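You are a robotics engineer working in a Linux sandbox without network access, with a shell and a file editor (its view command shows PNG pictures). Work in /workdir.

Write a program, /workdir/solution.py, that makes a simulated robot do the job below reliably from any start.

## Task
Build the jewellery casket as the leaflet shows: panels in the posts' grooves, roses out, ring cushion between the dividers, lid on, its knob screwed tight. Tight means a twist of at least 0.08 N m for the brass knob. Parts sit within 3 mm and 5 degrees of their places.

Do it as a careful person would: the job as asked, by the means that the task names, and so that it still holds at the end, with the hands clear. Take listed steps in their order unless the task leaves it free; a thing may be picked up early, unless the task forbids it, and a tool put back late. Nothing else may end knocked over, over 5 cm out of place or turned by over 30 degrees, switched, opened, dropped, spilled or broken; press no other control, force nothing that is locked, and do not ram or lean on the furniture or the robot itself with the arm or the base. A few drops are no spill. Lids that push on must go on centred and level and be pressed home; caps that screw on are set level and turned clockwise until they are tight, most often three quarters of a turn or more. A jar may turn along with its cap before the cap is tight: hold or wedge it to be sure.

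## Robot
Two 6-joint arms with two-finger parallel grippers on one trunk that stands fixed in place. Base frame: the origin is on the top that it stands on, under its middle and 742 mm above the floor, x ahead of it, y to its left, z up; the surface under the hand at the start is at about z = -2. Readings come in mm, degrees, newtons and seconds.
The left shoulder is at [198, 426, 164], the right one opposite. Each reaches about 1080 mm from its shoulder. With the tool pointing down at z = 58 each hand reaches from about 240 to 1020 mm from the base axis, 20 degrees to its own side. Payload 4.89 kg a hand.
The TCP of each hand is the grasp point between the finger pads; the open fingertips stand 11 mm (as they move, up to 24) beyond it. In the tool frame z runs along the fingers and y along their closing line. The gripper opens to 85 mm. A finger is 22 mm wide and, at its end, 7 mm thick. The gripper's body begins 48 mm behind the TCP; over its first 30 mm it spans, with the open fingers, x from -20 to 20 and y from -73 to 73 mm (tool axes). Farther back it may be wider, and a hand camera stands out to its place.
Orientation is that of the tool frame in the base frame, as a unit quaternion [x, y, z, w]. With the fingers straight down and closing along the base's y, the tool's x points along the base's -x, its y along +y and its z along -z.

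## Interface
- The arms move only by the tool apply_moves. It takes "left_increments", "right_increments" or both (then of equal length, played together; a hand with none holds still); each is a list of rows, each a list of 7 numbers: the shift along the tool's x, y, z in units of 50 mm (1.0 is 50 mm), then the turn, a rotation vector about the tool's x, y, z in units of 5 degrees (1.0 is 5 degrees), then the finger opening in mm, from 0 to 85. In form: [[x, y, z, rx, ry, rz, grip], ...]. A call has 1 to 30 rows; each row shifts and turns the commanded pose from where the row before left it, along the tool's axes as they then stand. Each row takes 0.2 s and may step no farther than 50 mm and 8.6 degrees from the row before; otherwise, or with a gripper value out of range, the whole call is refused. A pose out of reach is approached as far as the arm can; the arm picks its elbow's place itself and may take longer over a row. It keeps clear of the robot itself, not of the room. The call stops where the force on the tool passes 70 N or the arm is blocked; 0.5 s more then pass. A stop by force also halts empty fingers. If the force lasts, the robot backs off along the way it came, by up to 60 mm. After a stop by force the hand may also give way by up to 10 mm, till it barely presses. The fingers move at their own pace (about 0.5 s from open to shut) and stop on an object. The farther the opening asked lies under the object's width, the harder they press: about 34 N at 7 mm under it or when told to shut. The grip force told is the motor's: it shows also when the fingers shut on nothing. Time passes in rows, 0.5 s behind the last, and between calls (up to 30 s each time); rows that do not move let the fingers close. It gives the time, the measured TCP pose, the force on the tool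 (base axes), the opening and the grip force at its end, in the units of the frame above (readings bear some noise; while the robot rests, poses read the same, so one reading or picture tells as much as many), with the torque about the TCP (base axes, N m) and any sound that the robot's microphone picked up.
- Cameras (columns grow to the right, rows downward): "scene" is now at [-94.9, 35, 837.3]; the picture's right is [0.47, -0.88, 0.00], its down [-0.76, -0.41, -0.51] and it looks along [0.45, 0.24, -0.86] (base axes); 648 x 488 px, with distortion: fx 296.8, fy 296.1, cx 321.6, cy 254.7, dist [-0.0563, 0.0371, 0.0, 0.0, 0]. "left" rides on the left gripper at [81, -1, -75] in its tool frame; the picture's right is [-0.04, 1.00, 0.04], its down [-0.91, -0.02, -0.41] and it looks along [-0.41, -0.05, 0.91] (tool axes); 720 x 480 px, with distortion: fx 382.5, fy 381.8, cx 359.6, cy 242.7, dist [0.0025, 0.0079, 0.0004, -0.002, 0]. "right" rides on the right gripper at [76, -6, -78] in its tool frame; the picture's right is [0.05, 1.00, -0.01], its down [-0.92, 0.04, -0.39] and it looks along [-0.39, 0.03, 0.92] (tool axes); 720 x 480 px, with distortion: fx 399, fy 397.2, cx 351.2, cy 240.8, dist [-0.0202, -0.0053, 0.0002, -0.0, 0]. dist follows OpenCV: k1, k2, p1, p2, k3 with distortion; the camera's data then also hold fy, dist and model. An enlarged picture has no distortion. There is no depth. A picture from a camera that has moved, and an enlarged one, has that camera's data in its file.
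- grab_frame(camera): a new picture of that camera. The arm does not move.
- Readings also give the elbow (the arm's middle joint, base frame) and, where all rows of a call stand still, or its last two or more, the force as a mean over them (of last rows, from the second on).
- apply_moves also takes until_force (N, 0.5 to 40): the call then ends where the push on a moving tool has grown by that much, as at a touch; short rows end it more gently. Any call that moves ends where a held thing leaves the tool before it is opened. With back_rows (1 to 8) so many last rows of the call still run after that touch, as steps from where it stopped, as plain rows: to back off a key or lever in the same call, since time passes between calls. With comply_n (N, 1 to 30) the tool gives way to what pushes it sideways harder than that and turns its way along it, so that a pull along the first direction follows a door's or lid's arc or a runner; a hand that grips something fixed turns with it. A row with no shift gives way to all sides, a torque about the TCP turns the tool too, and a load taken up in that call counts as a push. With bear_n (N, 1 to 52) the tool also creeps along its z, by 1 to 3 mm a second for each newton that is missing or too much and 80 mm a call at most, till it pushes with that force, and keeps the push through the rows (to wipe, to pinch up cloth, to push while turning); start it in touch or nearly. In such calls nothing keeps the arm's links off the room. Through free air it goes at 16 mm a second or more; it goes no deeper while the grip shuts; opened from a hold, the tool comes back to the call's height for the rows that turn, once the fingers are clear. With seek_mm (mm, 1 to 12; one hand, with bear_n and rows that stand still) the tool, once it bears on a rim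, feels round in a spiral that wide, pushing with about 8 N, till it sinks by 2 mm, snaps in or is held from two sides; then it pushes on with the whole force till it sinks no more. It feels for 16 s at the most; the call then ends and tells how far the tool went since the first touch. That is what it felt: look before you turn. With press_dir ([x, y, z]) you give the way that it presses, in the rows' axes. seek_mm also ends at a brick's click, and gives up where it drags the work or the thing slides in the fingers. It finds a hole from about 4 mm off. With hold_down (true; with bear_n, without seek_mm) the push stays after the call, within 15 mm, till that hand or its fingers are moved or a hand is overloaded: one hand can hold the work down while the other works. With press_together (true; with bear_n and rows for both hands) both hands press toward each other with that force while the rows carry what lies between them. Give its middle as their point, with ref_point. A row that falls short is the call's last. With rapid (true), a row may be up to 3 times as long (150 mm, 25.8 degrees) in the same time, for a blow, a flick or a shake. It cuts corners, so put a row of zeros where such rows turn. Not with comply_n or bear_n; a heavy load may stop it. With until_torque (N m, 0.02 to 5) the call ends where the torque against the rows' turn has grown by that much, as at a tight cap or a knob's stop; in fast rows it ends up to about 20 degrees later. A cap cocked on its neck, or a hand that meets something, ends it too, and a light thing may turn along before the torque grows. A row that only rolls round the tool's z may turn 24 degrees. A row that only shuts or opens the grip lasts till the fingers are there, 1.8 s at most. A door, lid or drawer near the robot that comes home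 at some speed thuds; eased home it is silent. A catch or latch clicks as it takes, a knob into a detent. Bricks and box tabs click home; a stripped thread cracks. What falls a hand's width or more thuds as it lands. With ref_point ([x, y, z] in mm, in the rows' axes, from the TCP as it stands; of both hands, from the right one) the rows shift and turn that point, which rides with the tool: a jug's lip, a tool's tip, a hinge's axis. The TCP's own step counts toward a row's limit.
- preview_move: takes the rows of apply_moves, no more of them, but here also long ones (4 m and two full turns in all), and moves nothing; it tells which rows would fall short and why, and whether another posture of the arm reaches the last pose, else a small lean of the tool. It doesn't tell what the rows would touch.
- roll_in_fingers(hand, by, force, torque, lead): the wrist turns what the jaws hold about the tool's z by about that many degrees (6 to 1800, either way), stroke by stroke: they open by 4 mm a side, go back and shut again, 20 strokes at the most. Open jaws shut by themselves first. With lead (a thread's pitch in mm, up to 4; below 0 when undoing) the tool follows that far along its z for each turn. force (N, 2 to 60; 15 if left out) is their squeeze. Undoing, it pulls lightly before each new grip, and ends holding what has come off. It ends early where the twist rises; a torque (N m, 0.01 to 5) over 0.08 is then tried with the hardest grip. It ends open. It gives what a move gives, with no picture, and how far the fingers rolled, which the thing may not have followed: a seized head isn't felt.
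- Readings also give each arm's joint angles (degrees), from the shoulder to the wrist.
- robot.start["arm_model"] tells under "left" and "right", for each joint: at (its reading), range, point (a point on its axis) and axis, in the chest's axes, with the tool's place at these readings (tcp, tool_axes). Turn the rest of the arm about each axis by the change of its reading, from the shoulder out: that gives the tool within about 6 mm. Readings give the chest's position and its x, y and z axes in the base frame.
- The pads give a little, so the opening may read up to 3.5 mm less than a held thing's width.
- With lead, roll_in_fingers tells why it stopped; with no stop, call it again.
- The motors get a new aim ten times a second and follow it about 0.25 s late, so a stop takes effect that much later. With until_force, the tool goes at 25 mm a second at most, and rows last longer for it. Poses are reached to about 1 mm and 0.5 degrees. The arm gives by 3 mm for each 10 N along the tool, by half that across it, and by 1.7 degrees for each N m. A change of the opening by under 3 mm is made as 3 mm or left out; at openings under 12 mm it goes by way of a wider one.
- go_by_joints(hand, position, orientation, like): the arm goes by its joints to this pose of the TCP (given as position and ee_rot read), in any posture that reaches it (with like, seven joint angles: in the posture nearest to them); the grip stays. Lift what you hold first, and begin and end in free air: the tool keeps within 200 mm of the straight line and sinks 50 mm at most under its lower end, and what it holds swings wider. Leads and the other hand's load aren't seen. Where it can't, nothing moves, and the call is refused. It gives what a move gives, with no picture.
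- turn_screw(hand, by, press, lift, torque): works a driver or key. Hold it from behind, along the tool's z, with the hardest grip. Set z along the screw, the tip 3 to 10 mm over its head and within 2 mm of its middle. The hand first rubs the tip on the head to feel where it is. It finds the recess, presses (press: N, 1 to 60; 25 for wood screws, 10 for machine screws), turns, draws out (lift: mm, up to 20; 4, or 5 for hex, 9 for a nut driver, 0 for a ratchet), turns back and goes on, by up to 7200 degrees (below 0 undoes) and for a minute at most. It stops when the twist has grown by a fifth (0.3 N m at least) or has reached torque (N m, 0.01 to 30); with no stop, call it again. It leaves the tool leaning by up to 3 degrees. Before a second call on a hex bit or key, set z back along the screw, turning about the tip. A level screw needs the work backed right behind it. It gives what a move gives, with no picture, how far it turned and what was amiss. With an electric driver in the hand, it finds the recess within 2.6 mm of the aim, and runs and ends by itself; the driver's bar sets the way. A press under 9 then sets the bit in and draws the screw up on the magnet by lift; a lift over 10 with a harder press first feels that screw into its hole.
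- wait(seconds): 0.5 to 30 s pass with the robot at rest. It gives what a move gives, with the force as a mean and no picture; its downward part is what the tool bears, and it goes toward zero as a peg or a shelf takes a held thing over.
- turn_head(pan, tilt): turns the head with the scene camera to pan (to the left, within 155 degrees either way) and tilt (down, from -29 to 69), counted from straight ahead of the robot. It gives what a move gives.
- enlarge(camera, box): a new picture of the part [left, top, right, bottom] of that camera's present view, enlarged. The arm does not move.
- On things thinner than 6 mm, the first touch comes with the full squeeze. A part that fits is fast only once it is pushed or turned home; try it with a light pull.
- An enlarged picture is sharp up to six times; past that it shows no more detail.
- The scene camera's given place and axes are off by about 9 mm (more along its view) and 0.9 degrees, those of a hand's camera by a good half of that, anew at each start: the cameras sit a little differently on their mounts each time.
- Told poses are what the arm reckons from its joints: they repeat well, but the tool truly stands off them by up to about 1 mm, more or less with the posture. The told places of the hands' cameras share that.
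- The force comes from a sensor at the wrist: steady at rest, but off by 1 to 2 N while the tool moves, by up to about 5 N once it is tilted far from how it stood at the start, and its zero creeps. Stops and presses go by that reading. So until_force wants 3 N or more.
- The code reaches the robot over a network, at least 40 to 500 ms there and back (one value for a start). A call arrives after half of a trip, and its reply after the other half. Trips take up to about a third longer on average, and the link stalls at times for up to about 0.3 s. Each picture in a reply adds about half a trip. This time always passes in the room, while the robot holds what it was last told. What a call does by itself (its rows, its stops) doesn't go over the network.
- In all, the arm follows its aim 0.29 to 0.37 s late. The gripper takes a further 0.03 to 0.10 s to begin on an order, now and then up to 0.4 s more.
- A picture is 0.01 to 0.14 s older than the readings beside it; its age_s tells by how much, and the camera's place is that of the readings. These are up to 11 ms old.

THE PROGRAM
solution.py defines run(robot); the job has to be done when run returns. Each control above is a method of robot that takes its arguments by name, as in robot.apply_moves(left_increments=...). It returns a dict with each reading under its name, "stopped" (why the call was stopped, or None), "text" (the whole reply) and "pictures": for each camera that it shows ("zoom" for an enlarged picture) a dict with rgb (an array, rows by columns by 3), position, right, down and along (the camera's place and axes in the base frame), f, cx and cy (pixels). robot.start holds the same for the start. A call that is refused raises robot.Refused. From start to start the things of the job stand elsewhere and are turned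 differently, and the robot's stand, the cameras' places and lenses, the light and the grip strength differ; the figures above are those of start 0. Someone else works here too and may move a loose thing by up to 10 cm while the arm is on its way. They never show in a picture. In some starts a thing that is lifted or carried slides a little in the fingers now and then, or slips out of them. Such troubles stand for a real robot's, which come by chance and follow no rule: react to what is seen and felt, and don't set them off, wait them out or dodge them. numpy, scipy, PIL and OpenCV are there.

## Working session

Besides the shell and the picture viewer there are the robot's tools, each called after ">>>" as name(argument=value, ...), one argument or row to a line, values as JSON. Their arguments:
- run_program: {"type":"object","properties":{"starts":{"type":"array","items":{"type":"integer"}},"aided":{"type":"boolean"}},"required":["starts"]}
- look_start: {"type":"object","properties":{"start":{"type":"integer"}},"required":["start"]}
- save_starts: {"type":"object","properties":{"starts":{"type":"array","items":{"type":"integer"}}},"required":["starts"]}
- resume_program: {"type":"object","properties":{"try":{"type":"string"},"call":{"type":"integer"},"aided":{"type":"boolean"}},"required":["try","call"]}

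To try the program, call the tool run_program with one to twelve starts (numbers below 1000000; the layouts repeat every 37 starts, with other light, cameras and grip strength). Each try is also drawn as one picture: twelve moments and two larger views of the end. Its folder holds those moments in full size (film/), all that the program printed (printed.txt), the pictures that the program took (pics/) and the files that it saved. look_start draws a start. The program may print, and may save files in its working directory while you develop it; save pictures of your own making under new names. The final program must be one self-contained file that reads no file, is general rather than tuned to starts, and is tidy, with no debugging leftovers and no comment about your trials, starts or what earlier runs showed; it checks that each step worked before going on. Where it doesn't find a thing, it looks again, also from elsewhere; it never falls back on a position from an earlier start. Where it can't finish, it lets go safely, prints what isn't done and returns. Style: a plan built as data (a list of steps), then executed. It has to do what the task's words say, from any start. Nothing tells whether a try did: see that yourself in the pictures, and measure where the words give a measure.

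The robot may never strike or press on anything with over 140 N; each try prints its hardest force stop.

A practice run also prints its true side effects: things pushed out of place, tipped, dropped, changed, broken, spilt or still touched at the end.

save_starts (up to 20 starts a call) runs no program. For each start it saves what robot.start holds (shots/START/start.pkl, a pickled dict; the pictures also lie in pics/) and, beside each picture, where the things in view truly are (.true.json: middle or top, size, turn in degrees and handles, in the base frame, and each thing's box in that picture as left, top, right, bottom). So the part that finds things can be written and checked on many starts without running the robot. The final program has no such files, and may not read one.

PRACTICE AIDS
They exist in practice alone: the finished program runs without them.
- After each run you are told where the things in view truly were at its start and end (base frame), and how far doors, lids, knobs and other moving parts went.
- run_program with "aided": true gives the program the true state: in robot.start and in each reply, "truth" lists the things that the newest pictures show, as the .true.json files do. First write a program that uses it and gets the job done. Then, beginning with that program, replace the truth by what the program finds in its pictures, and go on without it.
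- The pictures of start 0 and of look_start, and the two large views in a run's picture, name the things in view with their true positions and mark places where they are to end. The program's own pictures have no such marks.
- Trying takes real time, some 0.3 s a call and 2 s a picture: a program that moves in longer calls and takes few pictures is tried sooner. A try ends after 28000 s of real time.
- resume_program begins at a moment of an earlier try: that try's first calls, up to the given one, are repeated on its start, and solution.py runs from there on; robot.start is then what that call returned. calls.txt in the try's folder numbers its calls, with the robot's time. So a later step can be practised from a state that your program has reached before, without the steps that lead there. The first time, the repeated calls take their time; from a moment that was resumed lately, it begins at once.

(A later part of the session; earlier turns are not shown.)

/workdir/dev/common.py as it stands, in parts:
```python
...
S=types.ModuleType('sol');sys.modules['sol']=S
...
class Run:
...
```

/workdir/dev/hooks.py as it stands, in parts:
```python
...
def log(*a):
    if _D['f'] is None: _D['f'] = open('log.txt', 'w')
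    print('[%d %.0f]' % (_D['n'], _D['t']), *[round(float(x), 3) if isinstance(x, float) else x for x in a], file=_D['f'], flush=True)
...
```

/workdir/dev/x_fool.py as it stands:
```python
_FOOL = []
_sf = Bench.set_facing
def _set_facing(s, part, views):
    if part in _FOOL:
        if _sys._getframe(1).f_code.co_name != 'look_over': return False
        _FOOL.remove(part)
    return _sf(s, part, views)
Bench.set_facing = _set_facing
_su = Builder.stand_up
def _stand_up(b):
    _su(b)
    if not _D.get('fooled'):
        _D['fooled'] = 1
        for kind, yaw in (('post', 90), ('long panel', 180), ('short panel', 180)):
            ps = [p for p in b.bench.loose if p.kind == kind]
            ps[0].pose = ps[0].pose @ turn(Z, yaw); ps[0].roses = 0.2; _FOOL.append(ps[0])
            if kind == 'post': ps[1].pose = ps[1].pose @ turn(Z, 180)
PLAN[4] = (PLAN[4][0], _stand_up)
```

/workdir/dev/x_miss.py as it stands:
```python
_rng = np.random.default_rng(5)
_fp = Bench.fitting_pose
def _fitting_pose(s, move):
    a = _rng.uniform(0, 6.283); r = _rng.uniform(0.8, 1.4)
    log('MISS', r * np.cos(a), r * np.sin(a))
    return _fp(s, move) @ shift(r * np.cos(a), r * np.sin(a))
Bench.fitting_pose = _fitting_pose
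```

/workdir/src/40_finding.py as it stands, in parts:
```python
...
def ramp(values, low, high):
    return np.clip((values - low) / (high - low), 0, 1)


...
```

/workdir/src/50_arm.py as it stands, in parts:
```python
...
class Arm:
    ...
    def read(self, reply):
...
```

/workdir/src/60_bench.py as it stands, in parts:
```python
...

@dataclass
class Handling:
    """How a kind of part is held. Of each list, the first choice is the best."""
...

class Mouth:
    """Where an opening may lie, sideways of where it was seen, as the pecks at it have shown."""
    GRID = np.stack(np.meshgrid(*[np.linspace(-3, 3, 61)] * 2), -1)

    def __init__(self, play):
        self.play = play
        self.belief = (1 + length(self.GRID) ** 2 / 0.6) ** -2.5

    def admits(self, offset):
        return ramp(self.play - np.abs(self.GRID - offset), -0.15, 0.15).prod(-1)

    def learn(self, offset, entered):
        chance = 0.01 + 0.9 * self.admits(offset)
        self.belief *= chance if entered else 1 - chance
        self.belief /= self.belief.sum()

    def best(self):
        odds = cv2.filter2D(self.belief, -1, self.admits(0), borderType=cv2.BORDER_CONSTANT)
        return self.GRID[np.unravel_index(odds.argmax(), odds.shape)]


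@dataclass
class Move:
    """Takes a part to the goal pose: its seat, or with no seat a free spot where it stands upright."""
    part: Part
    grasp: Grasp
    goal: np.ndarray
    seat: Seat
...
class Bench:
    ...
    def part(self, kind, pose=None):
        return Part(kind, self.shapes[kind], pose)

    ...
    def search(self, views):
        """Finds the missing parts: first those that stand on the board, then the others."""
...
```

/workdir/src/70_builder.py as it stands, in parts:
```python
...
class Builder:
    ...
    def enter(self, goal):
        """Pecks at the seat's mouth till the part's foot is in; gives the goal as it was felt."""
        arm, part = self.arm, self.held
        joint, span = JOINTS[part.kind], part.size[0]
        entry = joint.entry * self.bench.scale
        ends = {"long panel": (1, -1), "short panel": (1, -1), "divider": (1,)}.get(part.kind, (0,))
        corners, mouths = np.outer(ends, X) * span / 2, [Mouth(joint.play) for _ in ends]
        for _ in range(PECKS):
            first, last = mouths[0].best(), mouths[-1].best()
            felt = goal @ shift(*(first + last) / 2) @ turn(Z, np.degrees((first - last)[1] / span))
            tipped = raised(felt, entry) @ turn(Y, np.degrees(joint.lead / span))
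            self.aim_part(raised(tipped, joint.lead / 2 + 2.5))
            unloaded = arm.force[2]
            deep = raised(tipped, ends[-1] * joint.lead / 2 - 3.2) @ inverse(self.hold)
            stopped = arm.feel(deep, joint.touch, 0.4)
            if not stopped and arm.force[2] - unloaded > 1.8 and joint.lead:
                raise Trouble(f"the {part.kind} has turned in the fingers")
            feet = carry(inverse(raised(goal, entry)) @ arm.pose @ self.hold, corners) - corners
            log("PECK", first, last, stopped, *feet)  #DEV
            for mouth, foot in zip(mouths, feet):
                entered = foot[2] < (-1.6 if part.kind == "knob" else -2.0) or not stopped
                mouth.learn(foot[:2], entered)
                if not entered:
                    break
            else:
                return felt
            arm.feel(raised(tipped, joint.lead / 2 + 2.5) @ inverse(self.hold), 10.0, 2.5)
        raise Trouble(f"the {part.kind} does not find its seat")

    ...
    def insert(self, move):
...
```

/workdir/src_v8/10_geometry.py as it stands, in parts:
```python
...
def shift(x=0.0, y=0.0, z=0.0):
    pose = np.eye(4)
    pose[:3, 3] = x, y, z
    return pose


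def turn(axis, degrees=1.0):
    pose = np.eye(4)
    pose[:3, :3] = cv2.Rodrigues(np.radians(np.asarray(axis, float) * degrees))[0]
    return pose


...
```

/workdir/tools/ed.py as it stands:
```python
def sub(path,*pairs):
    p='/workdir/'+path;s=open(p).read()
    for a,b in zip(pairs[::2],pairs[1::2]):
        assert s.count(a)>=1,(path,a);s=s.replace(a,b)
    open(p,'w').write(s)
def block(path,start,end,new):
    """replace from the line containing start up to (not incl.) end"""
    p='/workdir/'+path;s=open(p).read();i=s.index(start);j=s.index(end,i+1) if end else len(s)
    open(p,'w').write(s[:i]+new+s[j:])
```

>>> run_program(
  starts=[228,197,212,230],
)

```text
start 228: the program ran to its end; ended at 1641 s after 959 calls; force stops 0; side effects: none; picture: runs/030_start228/film.png
truly, at the start (base frame, mm): corner post middle [347.0, 411.0, 35.0], turned 51.0 degrees; corner post middle [315.0, 372.0, 35.0], turned -129.0 degrees; corner post middle [283.0, 333.0, 35.0], turned -120.0 degrees; corner post middle [259.0, 263.0, 34.0], turned 85.0 degrees; long rose panel middle [583.0, 405.0, 28.0], turned 43.0 degrees; long rose panel middle [606.0, 391.0, 28.0], turned 51.0 degrees; short rose panel middle [436.0, 538.0, 28.0], turned -99.0 degrees; short rose panel middle [468.0, 504.0, 28.0], turned 51.0 degrees; divider middle [502.0, 476.0, 21.0], turned 51.0 degrees; divider middle [537.0, 447.0, 21.0], turned 78.0 degrees; ring cushion middle [212.0, 186.0, 19.0], turned 126.0 degrees; casket lid middle [289.0, 72.0, 25.0], turned 51.0 degrees; brass knob middle [101.0, 117.0, 17.0], turned -138.0 degrees; blue work board middle [378.0, 288.0, 6.0], turned -129.0 degrees; casket plinth middle [408.0, 264.0, 16.0],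 turned -129.0 degrees; casket leaflet middle [545.0, 64.0, 128.0], turned -129.0 degrees
truly, at the end (base frame, mm): corner post middle [400.0, 170.0, 41.0], turned 52.0 degrees; corner post middle [320.0, 235.0, 40.0], turned -39.0 degrees; short rose panel middle [359.0, 203.0, 46.0], turned -40.0 degrees; casket lid middle [409.0, 262.0, 76.0], turned 48.0 degrees; brass knob middle [409.0, 263.0, 91.0], turned 40.0 degrees; casket plinth middle [409.0, 263.0, 16.0], turned -129.0 degrees; blue work board middle [378.0, 288.0, 6.0], turned -129.0 degrees; casket leaflet middle [545.0, 64.0, 128.0], turned -129.0 degrees
stand the posts in the plinth: the arm stopped: stopped in row 4 (left hand): the held thing left the tool; the commanded pose is now the measured one
slide the long panels into the grooves, roses out: the arm stopped: stopped in row 5 (left hand): the held thing left the tool; the commanded pose is now the measured one
The casket is built.

start 197: the program ran to its end; ended at 1538 s after 981 calls; force stops 0; side effects: none; picture: runs/030_start197/film.png
truly, at the start (base frame, mm): corner post middle [408.0, 397.0, 27.0], turned 175.0 degrees; corner post middle [345.0, 337.0, 28.0], turned -135.0 degrees; corner post middle [335.0, 293.0, 27.0], turned -143.0 degrees; corner post middle [277.0, 269.0, 28.0], turned -135.0 degrees; long rose panel middle [612.0, 351.0, 21.0], turned 54.0 degrees; long rose panel middle [636.0, 320.0, 21.0], turned 46.0 degrees; short rose panel middle [557.0, 389.0, 21.0], turned 9.0 degrees; short rose panel middle [493.0, 468.0, 21.0], turned -136.0 degrees; divider middle [533.0, 417.0, 14.0], turned 10.0 degrees; divider middle [464.0, 501.0, 14.0], turned -122.0 degrees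; ring cushion middle [188.0, 175.0, 12.0], turned -175.0 degrees; casket lid middle [300.0, 65.0, 18.0], turned 42.0 degrees; brass knob middle [170.0, 103.0, 10.0], turned -114.0 degrees; casket leaflet middle [617.0, 88.0, 123.0], turned -135.0 degrees; casket plinth middle [423.0, 224.0, 10.0], turned -135.0 degrees; blue work board middle [397.0, 251.0, 0.0], turned -135.0 degrees
truly, at the end (base frame, mm): corner post middle [337.0, 208.0, 33.0], turned -44.0 degrees; corner post middle [405.0, 138.0, 33.0], turned 45.0 degrees; short rose panel middle [371.0, 173.0, 38.0], turned -46.0 degrees; casket lid middle [424.0, 225.0, 66.0], turned 43.0 degrees; brass knob middle [424.0, 225.0, 80.0], turned -172.0 degrees; casket plinth middle [424.0, 225.0, 10.0], turned -135.0 degrees; blue work board middle [397.0, 251.0, 0.0], turned -135.0 degrees; casket leaflet middle [617.0, 88.0, 123.0], turned -135.0 degrees
slide the short panels into the grooves, roses out: the short panel does not find its seat
The casket is built.

start 212: the program ran to its end; ended at 1385 s after 861 calls; force stops 0; side effects: none; picture: runs/030_start212/film.png
truly, at the start (base frame, mm): corner post middle [379.0, 418.0, 32.0], turned 140.0 degrees; corner post middle [344.0, 383.0, 32.0], turned 45.0 degrees; corner post middle [309.0, 348.0, 32.0], turned 133.0 degrees; corner post middle [233.0, 309.0, 31.0], turned -83.0 degrees; long rose panel middle [597.0, 405.0, 25.0], turned 45.0 degrees; long rose panel middle [623.0, 392.0, 25.0], turned 38.0 degrees; short rose panel middle [453.0, 522.0, 25.0], turned -167.0 degrees; short rose panel middle [575.0, 416.0, 25.0], turned 38.0 degrees; divider middle [541.0, 448.0, 18.0], turned -141.0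 degrees; divider middle [504.0, 497.0, 18.0], turned 45.0 degrees; ring cushion middle [180.0, 223.0, 16.0], turned -148.0 degrees; casket lid middle [278.0, 115.0, 22.0], turned 44.0 degrees; brass knob middle [140.0, 150.0, 14.0], turned -26.0 degrees; casket leaflet middle [617.0, 122.0, 126.0], turned -133.0 degrees; casket plinth middle [424.0, 269.0, 13.0], turned -135.0 degrees; yellow shorts middle [150.0, -148.0, 26.0], its own corners (two of the hem, then the upper outer ends) [[107.0, -179.0, -6.0], [194.0, -258.0, -5.0], [280.0, -190.0, -3.0], [193.0, -66.0, -4.0]], the middle of its top edge [217.0, -191.0, -5.0], 18% lying open
truly, at the end (base frame, mm): corner post middle [406.0, 178.0, 37.0], turned 46.0 degrees; corner post middle [336.0, 249.0, 37.0], turned -45.0 degrees; short rose panel middle [371.0, 214.0, 42.0], turned -46.0 degrees; casket lid middle [424.0, 267.0, 71.0], turned 44.0 degrees; brass knob middle [424.0, 267.0, 86.0], turned -147.0 degrees; casket plinth middle [425.0, 267.0, 13.0], turned -135.0 degrees; blue work board middle [397.0, 295.0, 4.0], turned -135.0 degrees; casket leaflet middle [617.0, 122.0, 126.0], turned -133.0 degrees
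The casket is built.

start 230: the program ran to its end; ended at 1674 s after 1040 calls; force stops 0; side effects: none; picture: runs/030_start230/film.png
truly, at the start (base frame, mm): corner post middle [321.0, 402.0, 37.0], turned -98.0 degrees; corner post middle [281.0, 339.0, 38.0], turned -148.0 degrees; corner post middle [245.0, 307.0, 38.0], turned 32.0 degrees; corner post middle [209.0, 275.0, 38.0], turned 41.0 degrees; long rose panel middle [534.0, 321.0, 31.0], turned 45.0 degrees; long rose panel middle [558.0, 283.0, 31.0], turned 45.0 degrees; short rose panel middle [449.0, 412.0, 31.0], turned 48.0 degrees; short rose panel middle [501.0, 374.0, 31.0], turned 41.0 degrees; divider middle [406.0, 469.0, 24.0], turned -173.0 degrees; divider middle [493.0, 400.0, 24.0], turned -132.0 degrees; ring cushion middle [139.0, 171.0, 22.0], turned 37.0 degrees; casket lid middle [219.0, 63.0, 28.0], turned 36.0 degrees; brass knob middle [78.0, 131.0, 20.0], turned -139.0 degrees; casket leaflet middle [518.0, 53.0, 132.0], turned -135.0 degrees; casket plinth middle [351.0, 222.0, 19.0], turned -139.0 degrees; blue work board middle [327.0, 250.0, 10.0], turned -139.0 degrees
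truly, at the end (base frame, mm): corner post middle [372.0, 307.0, 42.0], turned -136.0 degrees; corner post middle [324.0, 137.0, 42.0], turned 42.0 degrees; corner post middle [261.0, 210.0, 42.0], turned -48.0 degrees; short rose panel middle [292.0, 174.0, 48.0], turned -50.0 degrees; casket lid middle [348.0, 223.0, 76.0], turned 40.0 degrees; brass knob middle [348.0, 223.0, 90.0], turned 148.0 degrees; casket plinth middle [348.0, 222.0, 19.0], turned -139.0 degrees; blue work board middle [327.0, 250.0, 10.0], turned -139.0 degrees; casket leaflet middle [518.0, 53.0, 132.0], turned -135.0 degrees
stand the posts in the plinth: the post jams on its way down
stand the posts in the plinth: the arm stopped: stopped in row 29 (left hand): the held thing left the tool; the commanded pose is now the measured one
The casket is built.
```

```bash
cd /workdir && cat > dev/pecks.py <<'E'
import sys,glob,re
for d in sorted(glob.glob('/workdir/runs/%s_*'%sys.argv[1])):
    t=open(d+'/log.txt').read();out=[]
    for s in t.split('==== STEP')[1:]:
        if 'PECK' in s:
            m=re.search(r'MISS (\S+) (\S+)',s)
            out.append('%s%s:%d%s'%(s.split()[1][:2],'(%.1f,%.1f)'%tuple(map(float,m.groups())) if m else '',s.count('PECK'),'!' if 'TROUBLE' in s else ''))
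    print(d[-8:],*out)
E
python dev/pecks.py 030; grep "PECK\|TROUBLE\|MISS\|hold" runs/030_start197/log.txt | grep -B17 "TROUBLE" | cut -c1-150; grep -B16 "post jams" runs/030_start230/log.txt | cut -c1-170
```

```text
start197 po(0.4,-1.2):1 po(-1.0,-0.1):1 po(1.0,0.3):1 po(-0.7,0.5):1 lo(1.3,0.4):2 lo(-0.5,-0.8):1 sh(-1.3,0.6):2 sh(1.0,-0.8):14! sh(-0.9,0.7):2 di(-0.4,-0.7):1 di(-0.9,-0.3):1 cu(0.6,-0.6):1 li(-0.6,-1.2):1 kn(0.2,1.3):1
start212 po(0.4,-1.2):1 po(-1.0,-0.1):1 po(1.0,0.3):1 po(-0.7,0.5):1 lo(1.3,0.4):2 lo(-0.5,-0.8):3 sh(-1.3,0.6):1 sh(1.0,-0.8):6 di(-0.9,0.7):1 di(-0.4,-0.7):1 cu(-0.9,-0.3):1 li(0.6,-0.6):1 kn(-0.6,-1.2):6
start228 po(0.4,-1.2):1 po(-1.0,-0.1):1 po(-0.7,0.5):1 po(1.3,0.4):3 lo(-0.5,-0.8):1 lo(1.0,-0.8):1 sh(-0.9,0.7):1 sh(-0.4,-0.7):2 di(-0.9,-0.3):1 di(0.6,-0.6):1 cu(-0.6,-1.2):1 li(0.2,1.3):1 kn(0.6,-0.6):1
start230 po(0.4,-1.2):1 po(-1.0,-0.1):1 po(1.0,0.3):1! po(1.3,0.4):2 po(-0.5,-0.8):1 lo(-1.3,0.6):1 lo(1.0,-0.8):14 sh(-0.9,0.7):1 sh(-0.4,-0.7):4 di(-0.9,-0.3):1 di(0.6,-0.6):1 cu(-0.6,-1.2):1 li(0.2,1.3):1 kn(0.6,-0.6):1
[462 640] PECK [ 0.  -0.2] [0. 0.] False [-0.32 -0.02 -8.35] [-0.2  -0.3  -3.71]
[488 665] MISS 1.046 -0.783
[508 700] hold [ 1.62  0.63 -0.78  0.    0.02 -0.  ]
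[511 706] PECK [0. 0.] [0. 0.] True [ 0.13  0.09 -0.23] [0.28 0.2  4.96]
[518 717] PECK [-0.1 -0.5] [0. 0.] True [-0.07 -0.68 -0.4 ] [ 0.07 -0.56  4.5 ]
[522 723] PECK [-0.2  0.5] [0. 0.] True [-0.13  0.62 -0.2 ] [0.02 0.03 4.92]
[527 731] PECK [-0.5 -0.2] [0. 0.] True [ 0.02  0.17 -0.35] [0.14 0.28 4.22]
[538 748] PECK [-0.9 -0.2] [0. 0.] True [-0.   -0.18 -0.4 ] [ 0.14 -0.06  4.5 ]
[541 754] PECK [-1.4 -0.1] [0. 0.] True [-0.15  0.24 -0.5 ] [-0.01  0.36  4.4 ]
[546 762] PECK [ 1.4 -0.2] [0. 0.] True [ 0.99 -0.03 -0.5 ] [1.13 0.09 4.4 ]
[553 773] PECK [-1.5 -0.1] [0. 0.] True [-1.13 -0.48 -0.5 ] [-0.99 -0.35  4.4 ]
[562 787] PECK [0.4 1.1] [0. 0.] True [-0.2   1.37 -0.53] [-0.05 -0.15  4.44]
[569 798] PECK [ 0.5 -1.1] [0. 0.] True [ 0.45 -1.45 -0.6 ] [ 0.61 -0.33  4.53]
[573 805] PECK [1.2 0.9] [0. 0.] True [ 0.98  1.15 -0.52] [1.12 0.17 4.21]
[577 812] PECK [-1.5  0.5] [0. 0.] True [-0.16  0.5  -0.58] [-0.03  0.07  4.06]
[585 826] PECK [-1.6  0.5] [0. 0.] True [-1.46  1.09 -4.84] [-1.3   0.13  0.37]
[590 835] PECK [-1.5  1. ] [0.2 0. ] True [-0.31  0.58 -0.67] [-0.16 -0.55  4.39]
[591 836] TROUBLE the short panel does not find its seat 
[226 287] measure post 0.90 0.90 [-0.53 -0.01  0.06 -0.08 -0.06  0.05] (244.4 306.2 7.6 yaw 32.0 tilt 0.1)
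[228 291] settle 1 0.60 [ 0.42  0.08 -0.47 -0.16 -0.11  0.06]
[229 294] feel 32.4 of 32.5 False 4.0 [0.2 0.2 0. ] [-0.02 -0.05 -0.02] [ 0.44 -0.18 -0.09  0.06]
[230 296] gripped 16.7 [0.3 1.2 0.6]
[231 299] feel -15.9 of -16.0 False 5.0 [ 0.2  0.  -0.2] [ 0.01 -0.01  0.  ] [ 0.03  0.14  0.   -0.  ]
[235 310] feel 17.0 of 19.5 True 3.0 [ 0.5 -0.2  0.8] [ 0.04 -0.02 -0.02] [-0.04  0.55  0.15 -0.39]
[235 310] gauge -1.043
[238 312] measure post 0.91 0.91 [ 0.03  0.45  0.02 -0.33 -0.41 -0.03] (330.2 134.3 35.0 yaw 41.8 tilt 0.6)
[238 312] hold [-0.86 -0.8   0.25 -0.33  0.47  0.03]
[242 319] settle 4 0.96 [-0.   -0.17 -0.29 -0.05 -0.25  0.  ]
[243 323] feel 5.0 of 6.0 True 3.5 [-0.5  0.   0.6] [-0.03 -0.07 -0.02] [-0.08 -0.1   0.07  0.11]
[243 323] PECK [0. 0.] [0. 0.] True [ 0.01 -0.08 -2.22]
[244 324] feel 0.6 of 5.9 True 3.0 [-0.2  0.1  0.1] [-0.03 -0.1   0.  ] [-0.53  0.04  0.07  0.11]
[245 325] feel -0.1 of 5.3 True 3.5 [0.  0.1 0.5] [-0.02 -0.07 -0.02] [-0.24  0.16  0.    0.  ]
[246 326] feel 0.1 of 5.4 True 4.5 [-0.3  0.3  0.5] [-0.06 -0.1  -0.01] [-0.29  0.38 -0.1   0.  ]
[247 328] feel -0.0 of 5.3 True 6.0 [-0.2  0.1  0.4] [-0.08 -0.09  0.  ] [-0.23  0.3  -0.1   0.  ]
[247 328] TROUBLE the post jams on its way down 
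```

```bash
cd /workdir && sed -n '/^\[508 /,/^\[591 /p' runs/030_start197/log.txt | cut -c1-150; cat > /tmp/r.py <<'E'
import sys;sys.path.insert(0,'/workdir/dev')
from common import *
R=Run('030_start197')
for n in (539,540,541):
    r=R.rec[n];print(n,np.array(r[2]['left_increments'])[:,:6].sum(0)*[50,50,50,5,5,5],len(r[2]['left_increments']),r[3]['left_position'],r[3]['left_joint angles'],r[3]['stopped'])
E
python /tmp/r.py
```

```text
[508 700] measure short panel 0.89 0.89 [-1.67  0.63 -0.   -0.    0.    0.  ] (472.8 274.6 73.3 yaw -45.6 tilt 0.4)
[508 700] hold [ 1.62  0.63 -0.78  0.    0.02 -0.  ]
[510 703] settle 2 0.85 [-0.35  0.11 -0.28 -0.14  0.13 -0.03]
[511 706] feel 2.9 of 11.0 True 2.5 [ 0.6 -0.1 -0.2] [ 0.05  0.06 -0.03] [0.17 0.04 0.13 0.08]
[511 706] PECK [0. 0.] [0. 0.] True [ 0.13  0.09 -0.23] [0.28 0.2  4.96]
[512 707] feel -2.4 of -2.6 False 10.0 [ 1.2 -0.3 -0.7] [ 0.09  0.15 -0.01] [-0.45  0.18  0.13  0.08]
[517 714] settle 5 0.94 [ 0.01 -0.04 -0.16  0.03 -0.07  0.26]
[518 717] feel 3.1 of 10.9 True 2.5 [0.5 0.7 0.2] [ 0.13 -0.03 -0.01] [ 0.44 -0.32 -0.07 -0.25]
[518 717] PECK [-0.1 -0.5] [0. 0.] True [-0.07 -0.68 -0.4 ] [ 0.07 -0.56  4.5 ]
[519 718] feel -3.2 of -2.9 False 10.0 [ 0.8  0.2 -0.2] [ 0.1   0.05 -0.  ] [-0.2  -0.11 -0.07  0.26]
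[521 721] settle 2 0.94 [-0.12  0.18  0.24 -0.04  0.08 -0.06]
[522 723] feel 2.4 of 10.5 True 2.5 [ 0.5 -0.8  0.3] [-0.02  0.12 -0.  ] [ 0.36  0.05  0.08 -0.06]
[522 723] PECK [-0.2  0.5] [0. 0.] True [-0.13  0.62 -0.2 ] [0.02 0.03 4.92]
[523 724] feel -1.9 of -2.6 False 10.0 [ 0.7 -0.6 -0.6] [ 0.01  0.11 -0.01] [-0.01  0.33  0.08 -0.06]
[526 729] settle 3 0.96 [-0.29 -0.14  0.33 -0.01 -0.17 -0.05]
[527 731] feel 2.7 of 10.4 True 2.5 [ 1.4 -0.7 -0.4] [ 0.08  0.19 -0.01] [ 0.32  0.29 -0.28 -0.05]
[527 731] PECK [-0.5 -0.2] [0. 0.] True [ 0.02  0.17 -0.35] [0.14 0.28 4.22]
[528 732] feel -3.3 of -3.0 False 10.0 [ 0.5 -0.4 -0.8] [ 0.02  0.08 -0.01] [-0.46  0.22  0.4   0.1 ]
[537 746] settle 9 1.08 [-0.34  0.29  0.32  0.03 -0.07 -0.05]
[538 748] feel 2.6 of 10.4 True 2.5 [ 1.1 -0.7  0.2] [ 0.04  0.16 -0.01] [-0.02  0.01 -0.07 -0.05]
[538 748] PECK [-0.9 -0.2] [0. 0.] True [-0.   -0.18 -0.4 ] [ 0.14 -0.06  4.5 ]
[539 749] feel -3.0 of -2.9 False 10.0 [ 0.9  0.2 -1. ] [ 0.13  0.06 -0.  ] [ 0.87 -0.36 -0.07 -0.05]
[540 751] settle 1 0.89 [-0.34  0.16 -0.38  0.03 -0.07  0.01]
[541 754] feel 3.4 of 11.1 True 2.5 [ 1.1 -0.4  0.2] [ 0.1   0.14 -0.01] [-0.13  0.38 -0.07  0.01]
[541 754] PECK [-1.4 -0.1] [0. 0.] True [-0.15  0.24 -0.5 ] [-0.01  0.36  4.4 ]
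[542 755] feel -3.3 of -3.0 False 10.0 [ 0.1  0.  -0.8] [ 0.02 -0.01  0.01] [-0.14 -0.62  0.28  0.05]
[545 759] settle 3 0.47 [-0.18  0.15  0.23  0.08  0.04 -0.05]
[546 762] feel 2.8 of 10.5 True 2.5 [ 0.2 -0.7 -0.2] [-0.03  0.09 -0.02] [ 0.14  0.16 -0.07 -0.05]
[546 762] PECK [ 1.4 -0.2] [0. 0.] True [ 0.99 -0.03 -0.5 ] [1.13 0.09 4.4 ]
[547 763] feel -3.1 of -3.0 False 10.0 [ 0.4 -0.2 -0.5] [ 0.04  0.06 -0.01] [-0.23  0.22 -0.07 -0.05]
[552 770] settle 5 0.86 [ 0.38 -0.2  -0.33  0.03 -0.07  0.01]
[553 773] feel 3.4 of 11.1 True 2.5 [0.3 0.1 0.9] [ 0.06 -0.   -0.03] [ 0.8  -0.34 -0.07  0.01]
[553 773] PECK [-1.5 -0.1] [0. 0.] True [-1.13 -0.48 -0.5 ] [-0.99 -0.35  4.4 ]
[554 774] feel -3.4 of -3.0 False 10.0 [ 0.6 -0.9 -0.7] [-0.01  0.13  0.02] [ 0.25  0.65 -0.07  0.01]
[561 784] settle 7 1.34 [ 0.34  0.14  0.06 -0.1  -0.02  0.19]
[562 787] feel 3.0 of 10.7 True 2.5 [ 0.7 -0.1  0.3] [ 0.08  0.09 -0.  ] [ 0.78  0.01 -0.02 -0.28]
[562 787] PECK [0.4 1.1] [0. 0.] True [-0.2   1.37 -0.53] [-0.05 -0.15  4.44]
[563 788] feel -2.8 of -3.0 False 10.0 [ 0.3 -0.2 -1.2] [0.03 0.03 0.01] [-1.16  0.63 -0.02  0.19]
[568 795] settle 5 1.22 [-0.29 -0.42  0.13 -0.12  0.13  0.01]
[569 798] feel 2.9 of 10.6 True 2.5 [1.2 0.1 0.3] [ 0.14  0.09 -0.  ] [ 0.09 -0.34  0.08  0.01]
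[569 798] PECK [ 0.5 -1.1] [0. 0.] True [ 0.45 -1.45 -0.6 ] [ 0.61 -0.33  4.53]
[570 799] feel -3.2 of -3.0 False 10.0 [ 0.9 -0.8 -1. ] [0.02 0.15 0.  ] [0.66 0.2  0.08 0.01]
[572 802] settle 2 0.88 [-0.04  0.18 -0.06 -0.03 -0.17 -0.05]
[573 805] feel 3.2 of 10.8 True 2.5 [ 0.6 -0.4  0.2] [ 0.01  0.08 -0.02] [ 0.11  0.19 -0.17 -0.05]
[573 805] PECK [1.2 0.9] [0. 0.] True [ 0.98  1.15 -0.52] [1.12 0.17 4.21]
[574 806] feel -3.1 of -3.1 False 10.0 [ 0.8 -0.3 -0.6] [0.06 0.1  0.  ] [ 0.31  0.96  0.29 -0.05]
[576 809] settle 2 0.90 [-0.25 -0.17 -0.27 -0.28 -0.19  0.04]
[577 812] feel 3.5 of 11.0 True 2.5 [-0.1  0.  -0.2] [ 0.   -0.03 -0.01] [-0.05 -0.1  -0.24  0.04]
[577 812] PECK [-1.5  0.5] [0. 0.] True [-0.16  0.5  -0.58] [-0.03  0.07  4.06]
[578 813] feel -3.1 of -3.2 False 10.0 [ 0.4 -0.2 -1.2] [0.05 0.05 0.  ] [ 0.36  0.18 -0.05  0.21]
[584 822] settle 6 0.99 [-0.29 -0.03 -0.37  0.16 -0.01  0.16]
[585 826] feel 7.6 of 11.1 True 2.5 [ 0.9 -0.2  1. ] [ 0.08  0.09 -0.02] [ 0.66  0.46  0.14 -0.31]
[585 826] PECK [-1.6  0.5] [0. 0.] True [-1.46  1.09 -4.84] [-1.3   0.13  0.37]
[586 828] feel -6.8 of -7.2 False 10.0 [ 1.3 -0.3 -0.7] [0.13 0.15 0.02] [ 0.51 -0.6  -0.15  0.14]
[589 832] settle 3 0.87 [-0.37 -0.24 -0.08 -0.09 -0.02 -0.09]
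[590 835] feel 3.2 of 10.8 True 2.5 [ 0.4 -0.7  0.8] [-0.02  0.09 -0.01] [-0.   -0.44  0.04 -0.09]
[590 835] PECK [-1.5  1. ] [0.2 0. ] True [-0.31  0.58 -0.67] [-0.16 -0.55  4.39]
[591 836] feel -3.2 of -3.1 False 10.0 [ 1.2 -0.4 -0.6] [0.11 0.15 0.01] [ 0.41  0.4  -0.02 -0.09]
539 [ 0.63 -0.   -2.91 -0.03  0.07  0.05] 2 [478.5, 273.9, 109.7] [2.9, 2.7, 0.0, 123.8, 124.2, 92.2, -42.7] None
540 [-0.54  0.53  0.02 -0.03  0.07 -0.01] 4 [479.6, 273.6, 110.0] [2.9, 2.9, 0.0, 123.6, 124.1, 92.2, -42.7] None
541 [-0.27 -0.16 11.06 -0.03  0.07 -0.01] 28 [479.9, 273.6, 106.6] [2.9, 3.2, 0.0, 123.8, 124.7, 92.1, -42.7] stopped in row 11 (left hand): the force on the tool changed by as much as was asked; the commanded pose now lies on the row's line, as far along as the tool got
```

```bash
cd /workdir && python3 - <<'E'
import sys;sys.path.insert(0,'tools')
from ed import *
block('src/60_bench.py','class Mouth:','@dataclass\nclass Move','''class Mouth:
    """How far an opening may lie from where it was seen, as the pecks at it have shown:
    along the part, and across it at each of its one or two feet."""
    GRID = np.linspace(-3, 3, 61)

    def __init__(self, play, feet):
        self.plays = [play[0]] + feet * [play[1]]
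        self.offsets = np.meshgrid(*[self.GRID] * (1 + feet), indexing="ij", sparse=True)
        along, first, last = (self.offsets[axis] for axis in (0, 1, feet))
        self.belief = (0.6 + along ** 2 + (first + last) ** 2 / 4 + (first - last) ** 2) ** -(2 + feet / 2)

    def admits(self, axis, miss):
        return ramp(self.plays[axis] - np.abs(miss), -0.15, 0.15)

    def learn(self, foot, x, y, entered):
        chance = 0.01 + 0.9 * self.admits(0, self.offsets[0] - x) * self.admits(foot, self.offsets[foot] - y)
        self.belief *= chance if entered else 1 - chance

    def best(self):
        """The offsets with the best odds: along the part, across its first foot and across its last."""
        odds = self.belief
        for axis in range(odds.ndim):
            odds = ndimage.convolve1d(odds, self.admits(axis, self.GRID), axis, mode="constant")
        return self.GRID[np.take(np.unravel_index(odds.argmax(), odds.shape), (0, 1, -1))]


''')
sub('src/70_builder.py','''        corners, mouths = np.outer(ends, X) * span / 2, [Mouth(joint.play) for _ in ends]
''','''        corners, mouth = np.outer(ends, X) * span / 2, Mouth(joint.play, len(ends))
''','''            first, last = mouths[0].best(), mouths[-1].best()
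            felt = goal @ shift(*(first + last) / 2) @ turn(Z, np.degrees((first - last)[1] / span))
''','''            along, first, last = mouth.best()
            felt = goal @ shift(along, (first + last) / 2) @ turn(Z, np.degrees((first - last) / span))
''','''            log("PECK", first, last, stopped, *feet)  #DEV
            for mouth, foot in zip(mouths, feet):
                entered = foot[2] < (-1.6 if part.kind == "knob" else -2.0) or not stopped
                mouth.learn(foot[:2], entered)
''','''            log("PECK", np.array([along, first, last]), stopped, *feet)  #DEV
            for foot, (x, y, z) in enumerate(feet, 1):
                entered = z < (-1.6 if part.kind == "knob" else -2.0) or not stopped
                mouth.learn(foot, x, y, entered)
''')
E
cat > /tmp/m.py <<'E'
import sys;sys.path.insert(0,'/workdir/dev')
from common import *
rng=np.random.default_rng(0)
for feet,play in((2,(.8,.5)),(1,(.5,.5)),(1,(1.2,.35))):
  for r in(1.,1.5,2.):
    ns=[];t=time.time()
    for k in range(12):
        a=k*.523;tx,ty=r*np.cos(a),r*np.sin(a);d=rng.normal(0,.2);m=S.Mouth(play,feet)
        for n in range(1,25):
            x,f,l=m.best()+rng.normal(0,.2,3)
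            for i,(y,t_) in enumerate([(f,ty+d),(l,ty-d)][:feet],1):
                e=abs(x-tx)<play[0]+.25 and abs(y-t_)<play[1]+.25;m.learn(i,x,y,e)
                if not e: break
            else: break
        ns.append(n)
    print(feet,play,r,ns,round((time.time()-t)/sum(ns),3))
E
python /tmp/m.py; sed -i 's/default_rng(5)/default_rng(11)/' dev/x_miss.py; cat dev/x_miss.py dev/x_fool.py > /tmp/x_both.py; python tools/build.py extra=/tmp/x_both.py
```

```text
2 (0.8, 0.5) 1.0 [1, 1, 3, 2, 2, 1, 1, 2, 6, 3, 2, 2] 0.022
2 (0.8, 0.5) 1.5 [8, 1, 6, 8, 4, 9, 6, 9, 4, 5, 5, 7] 0.022
2 (0.8, 0.5) 2.0 [14, 11, 11, 12, 8, 11, 13, 7, 7, 16, 11, 9] 0.022
1 (0.5, 0.5) 1.0 [4, 2, 1, 2, 2, 2, 6, 4, 4, 2, 4, 1] 0.0
1 (0.5, 0.5) 1.5 [5, 6, 5, 11, 8, 10, 3, 5, 2, 10, 5, 11] 0.0
1 (0.5, 0.5) 2.0 [20, 24, 10, 6, 10, 22, 10, 16, 24, 24, 15, 20] 0.0
1 (1.2, 0.35) 1.0 [1, 1, 2, 2, 2, 1, 1, 2, 2, 6, 1, 2] 0.0
1 (1.2, 0.35) 1.5 [1, 3, 4, 3, 5, 3, 1, 1, 8, 8, 5, 10] 0.0
1 (1.2, 0.35) 2.0 [11, 11, 4, 14, 11, 13, 12, 14, 8, 8, 8, 19] 0.0
2357 lines
```

>>> run_program(
  starts=[228,205,197,230],
)

```text
start 228: the program ran to its end; ended at 2595 s after 1606 calls; force stops 0; side effects: none; picture: runs/031_start228/film.png
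truly, at the start (base frame, mm): corner post middle [346.0, 415.0, 37.0], turned -129.0 degrees; corner post middle [313.0, 375.0, 37.0], turned -129.0 degrees; corner post middle [280.0, 334.0, 37.0], turned -120.0 degrees; corner post middle [259.0, 263.0, 36.0], turned 85.0 degrees; long rose panel middle [589.0, 409.0, 29.0], turned 43.0 degrees; long rose panel middle [613.0, 394.0, 29.0], turned 51.0 degrees; short rose panel middle [438.0, 545.0, 29.0], turned -99.0 degrees; short rose panel middle [470.0, 510.0, 29.0], turned 51.0 degrees; divider middle [506.0, 481.0, 22.0], turned 51.0 degrees; divider middle [541.0, 452.0, 22.0], turned 78.0 degrees; ring cushion middle [207.0, 183.0, 20.0], turned 126.0 degrees; casket lid middle [291.0, 80.0, 26.0], turned 55.0 degrees; brass knob middle [101.0, 117.0, 18.0], turned -138.0 degrees; blue work board middle [378.0, 288.0, 7.0], turned -129.0 degrees; casket plinth middle [409.0, 263.0, 17.0], turned -129.0 degrees; casket leaflet middle [545.0, 64.0, 128.0], turned -129.0 degrees
truly, at the end (base frame, mm): corner post middle [396.0, 165.0, 42.0], turned 50.0 degrees; corner post middle [314.0, 233.0, 42.0], turned -38.0 degrees; corner post middle [416.0, 356.0, 42.0], turned -129.0 degrees; short rose panel middle [354.0, 200.0, 47.0], turned -40.0 degrees; casket lid middle [405.0, 261.0, 78.0], turned 49.0 degrees; brass knob middle [405.0, 261.0, 93.0], turned -16.0 degrees; casket plinth middle [406.0, 261.0, 17.0], turned -129.0 degrees; blue work board middle [378.0, 288.0, 7.0], turned -129.0 degrees; casket leaflet middle [545.0, 64.0, 128.0], turned -129.0 degrees
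stand the posts in the plinth: the post is not where it was thought to be
stand the posts in the plinth: the post is not where it was thought to be
stand the posts in the plinth: the post does not sit right
slide the long panels into the grooves, roses out: the long panel does not sit right
slide the short panels into the grooves, roses out: the short panel does not find its seat
slide the short panels into the grooves, roses out: the short panel does not sit right
The casket is built.

start 205: the program ran to its end; ended at 1740 s after 1335 calls; force stops 0; side effects: none; picture: runs/031_start205/film.png
truly, at the start (base frame, mm): corner post middle [339.0, 411.0, 37.0], turned 155.0 degrees; corner post middle [285.0, 362.0, 38.0], turned -129.0 degrees; corner post middle [244.0, 315.0, 33.0], turned 51.0 degrees; corner post middle [230.0, 228.0, 37.0], turned -75.0 degrees; long rose panel middle [533.0, 407.0, 31.0], turned 51.0 degrees; long rose panel middle [567.0, 379.0, 31.0], turned -129.0 degrees; short rose panel middle [394.0, 537.0, 31.0], turned 47.0 degrees; short rose panel middle [410.0, 485.0, 31.0], turned 35.0 degrees; divider middle [449.0, 455.0, 24.0], turned 23.0 degrees; divider middle [500.0, 434.0, 24.0], turned 51.0 degrees; ring cushion middle [152.0, 200.0, 22.0], turned -94.0 degrees; casket lid middle [260.0, 70.0, 28.0], turned 47.0 degrees; brass knob middle [71.0, 118.0, 20.0], turned 35.0 degrees; casket leaflet middle [564.0, 134.0, 132.0], turned -130.0 degrees; casket plinth middle [375.0, 256.0, 19.0], turned -129.0 degrees; blue work board middle [346.0, 280.0, 10.0], turned -129.0 degrees
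truly, at the end (base frame, mm): corner post middle [366.0, 166.0, 43.0], turned 50.0 degrees; corner post middle [290.0, 231.0, 43.0], turned -40.0 degrees; short rose panel middle [327.0, 199.0, 48.0], turned -41.0 degrees; casket lid middle [375.0, 256.0, 77.0], turned 48.0 degrees; brass knob middle [375.0, 256.0, 91.0], turned -135.0 degrees; casket plinth middle [377.0, 257.0, 19.0], turned -130.0 degrees; blue work board middle [346.0, 280.0, 10.0], turned -129.0 degrees; casket leaflet middle [564.0, 134.0, 132.0], turned -130.0 degrees
stand the posts in the plinth: the post faces another way than it seemed to
stand the posts in the plinth: the post does not sit right
slide the short panels into the grooves, roses out: the short panel does not sit right
The casket is built.

start 197: the program ran to its end; ended at 2103 s after 1437 calls; force stops 0; side effects: none; picture: runs/031_start197/film.png
truly, at the start (base frame, mm): corner post middle [408.0, 397.0, 27.0], turned 175.0 degrees; corner post middle [345.0, 337.0, 28.0], turned -135.0 degrees; corner post middle [335.0, 293.0, 27.0], turned -143.0 degrees; corner post middle [277.0, 269.0, 28.0], turned -135.0 degrees; long rose panel middle [612.0, 351.0, 21.0], turned 54.0 degrees; long rose panel middle [636.0, 320.0, 21.0], turned 46.0 degrees; short rose panel middle [557.0, 389.0, 21.0], turned 9.0 degrees; short rose panel middle [493.0, 468.0, 21.0], turned -136.0 degrees; divider middle [533.0, 417.0, 14.0], turned 10.0 degrees; divider middle [464.0, 501.0, 14.0], turned -122.0 degrees; ring cushion middle [188.0, 175.0, 12.0], turned -175.0 degrees; casket lid middle [300.0, 65.0, 18.0], turned 42.0 degrees; brass knob middle [170.0, 103.0, 10.0], turned -114.0 degrees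; casket leaflet middle [617.0, 88.0, 123.0], turned -135.0 degrees; casket plinth middle [423.0, 224.0, 10.0], turned -135.0 degrees; blue work board middle [397.0, 251.0, 0.0], turned -135.0 degrees
truly, at the end (base frame, mm): corner post middle [339.0, 210.0, 33.0], turned -44.0 degrees; corner post middle [406.0, 140.0, 33.0], turned 44.0 degrees; short rose panel middle [372.0, 175.0, 38.0], turned -46.0 degrees; casket lid middle [426.0, 228.0, 66.0], turned 43.0 degrees; brass knob middle [426.0, 228.0, 80.0], turned 180.0 degrees; casket plinth middle [426.0, 227.0, 10.0], turned -135.0 degrees; blue work board middle [397.0, 251.0, 0.0], turned -135.0 degrees; casket leaflet middle [617.0, 88.0, 123.0], turned -135.0 degrees
stand the posts in the plinth: the post does not sit right
stand the posts in the plinth: the post faces another way than it seemed to
slide the long panels into the grooves, roses out: the long panel does not sit right
slide the short panels into the grooves, roses out: the short panel does not sit right
slide the short panels into the grooves, roses out: the short panel does not find its seat
The casket is built.

start 230: the program ran to its end; ended at 2556 s after 1726 calls; force stops 0; side effects: none; picture: runs/031_start230/film.png
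truly, at the start (base frame, mm): corner post middle [321.0, 402.0, 37.0], turned -98.0 degrees; corner post middle [281.0, 339.0, 38.0], turned -148.0 degrees; corner post middle [245.0, 307.0, 38.0], turned 32.0 degrees; corner post middle [209.0, 275.0, 38.0], turned 41.0 degrees; long rose panel middle [534.0, 321.0, 31.0], turned 45.0 degrees; long rose panel middle [558.0, 283.0, 31.0], turned 45.0 degrees; short rose panel middle [449.0, 412.0, 31.0], turned 48.0 degrees; short rose panel middle [501.0, 374.0, 31.0], turned 41.0 degrees; divider middle [406.0, 469.0, 24.0], turned -173.0 degrees; divider middle [493.0, 400.0, 24.0], turned -132.0 degrees; ring cushion middle [139.0, 171.0, 22.0], turned 37.0 degrees; casket lid middle [219.0, 63.0, 28.0], turned 36.0 degrees; brass knob middle [78.0, 131.0, 20.0], turned -139.0 degrees; casket leaflet middle [518.0, 53.0, 132.0], turned -135.0 degrees; casket plinth middle [351.0, 222.0, 19.0], turned -139.0 degrees; blue work board middle [327.0, 250.0, 10.0], turned -139.0 degrees
truly, at the end (base frame, mm): corner post middle [327.0, 136.0, 42.0], turned 42.0 degrees; corner post middle [263.0, 209.0, 42.0], turned -48.0 degrees; short rose panel middle [295.0, 173.0, 48.0], turned -49.0 degrees; casket lid middle [351.0, 222.0, 76.0], turned 41.0 degrees; brass knob middle [351.0, 222.0, 90.0], turned 87.0 degrees; casket plinth middle [350.0, 222.0, 19.0], turned -138.0 degrees; blue work board middle [326.0, 250.0, 10.0], turned -139.0 degrees; casket leaflet middle [518.0, 53.0, 132.0], turned -135.0 degrees
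stand the posts in the plinth: the post does not sit right
slide the long panels into the grooves, roses out: the long panel does not sit right
slide the long panels into the grooves, roses out: the arm stopped: stopped in row 5 (left hand): the held thing left the tool; the commanded pose is now the measured one
slide the short panels into the grooves, roses out: the short panel does not sit right
slide the short panels into the grooves, roses out: the short panel does not find its seat
stand the dividers in the lining: the divider does not go home
put the lid on: the arm stopped: stopped in row 11 (left hand): the held thing left the tool; the commanded pose is now the measured one
The casket is built.
```

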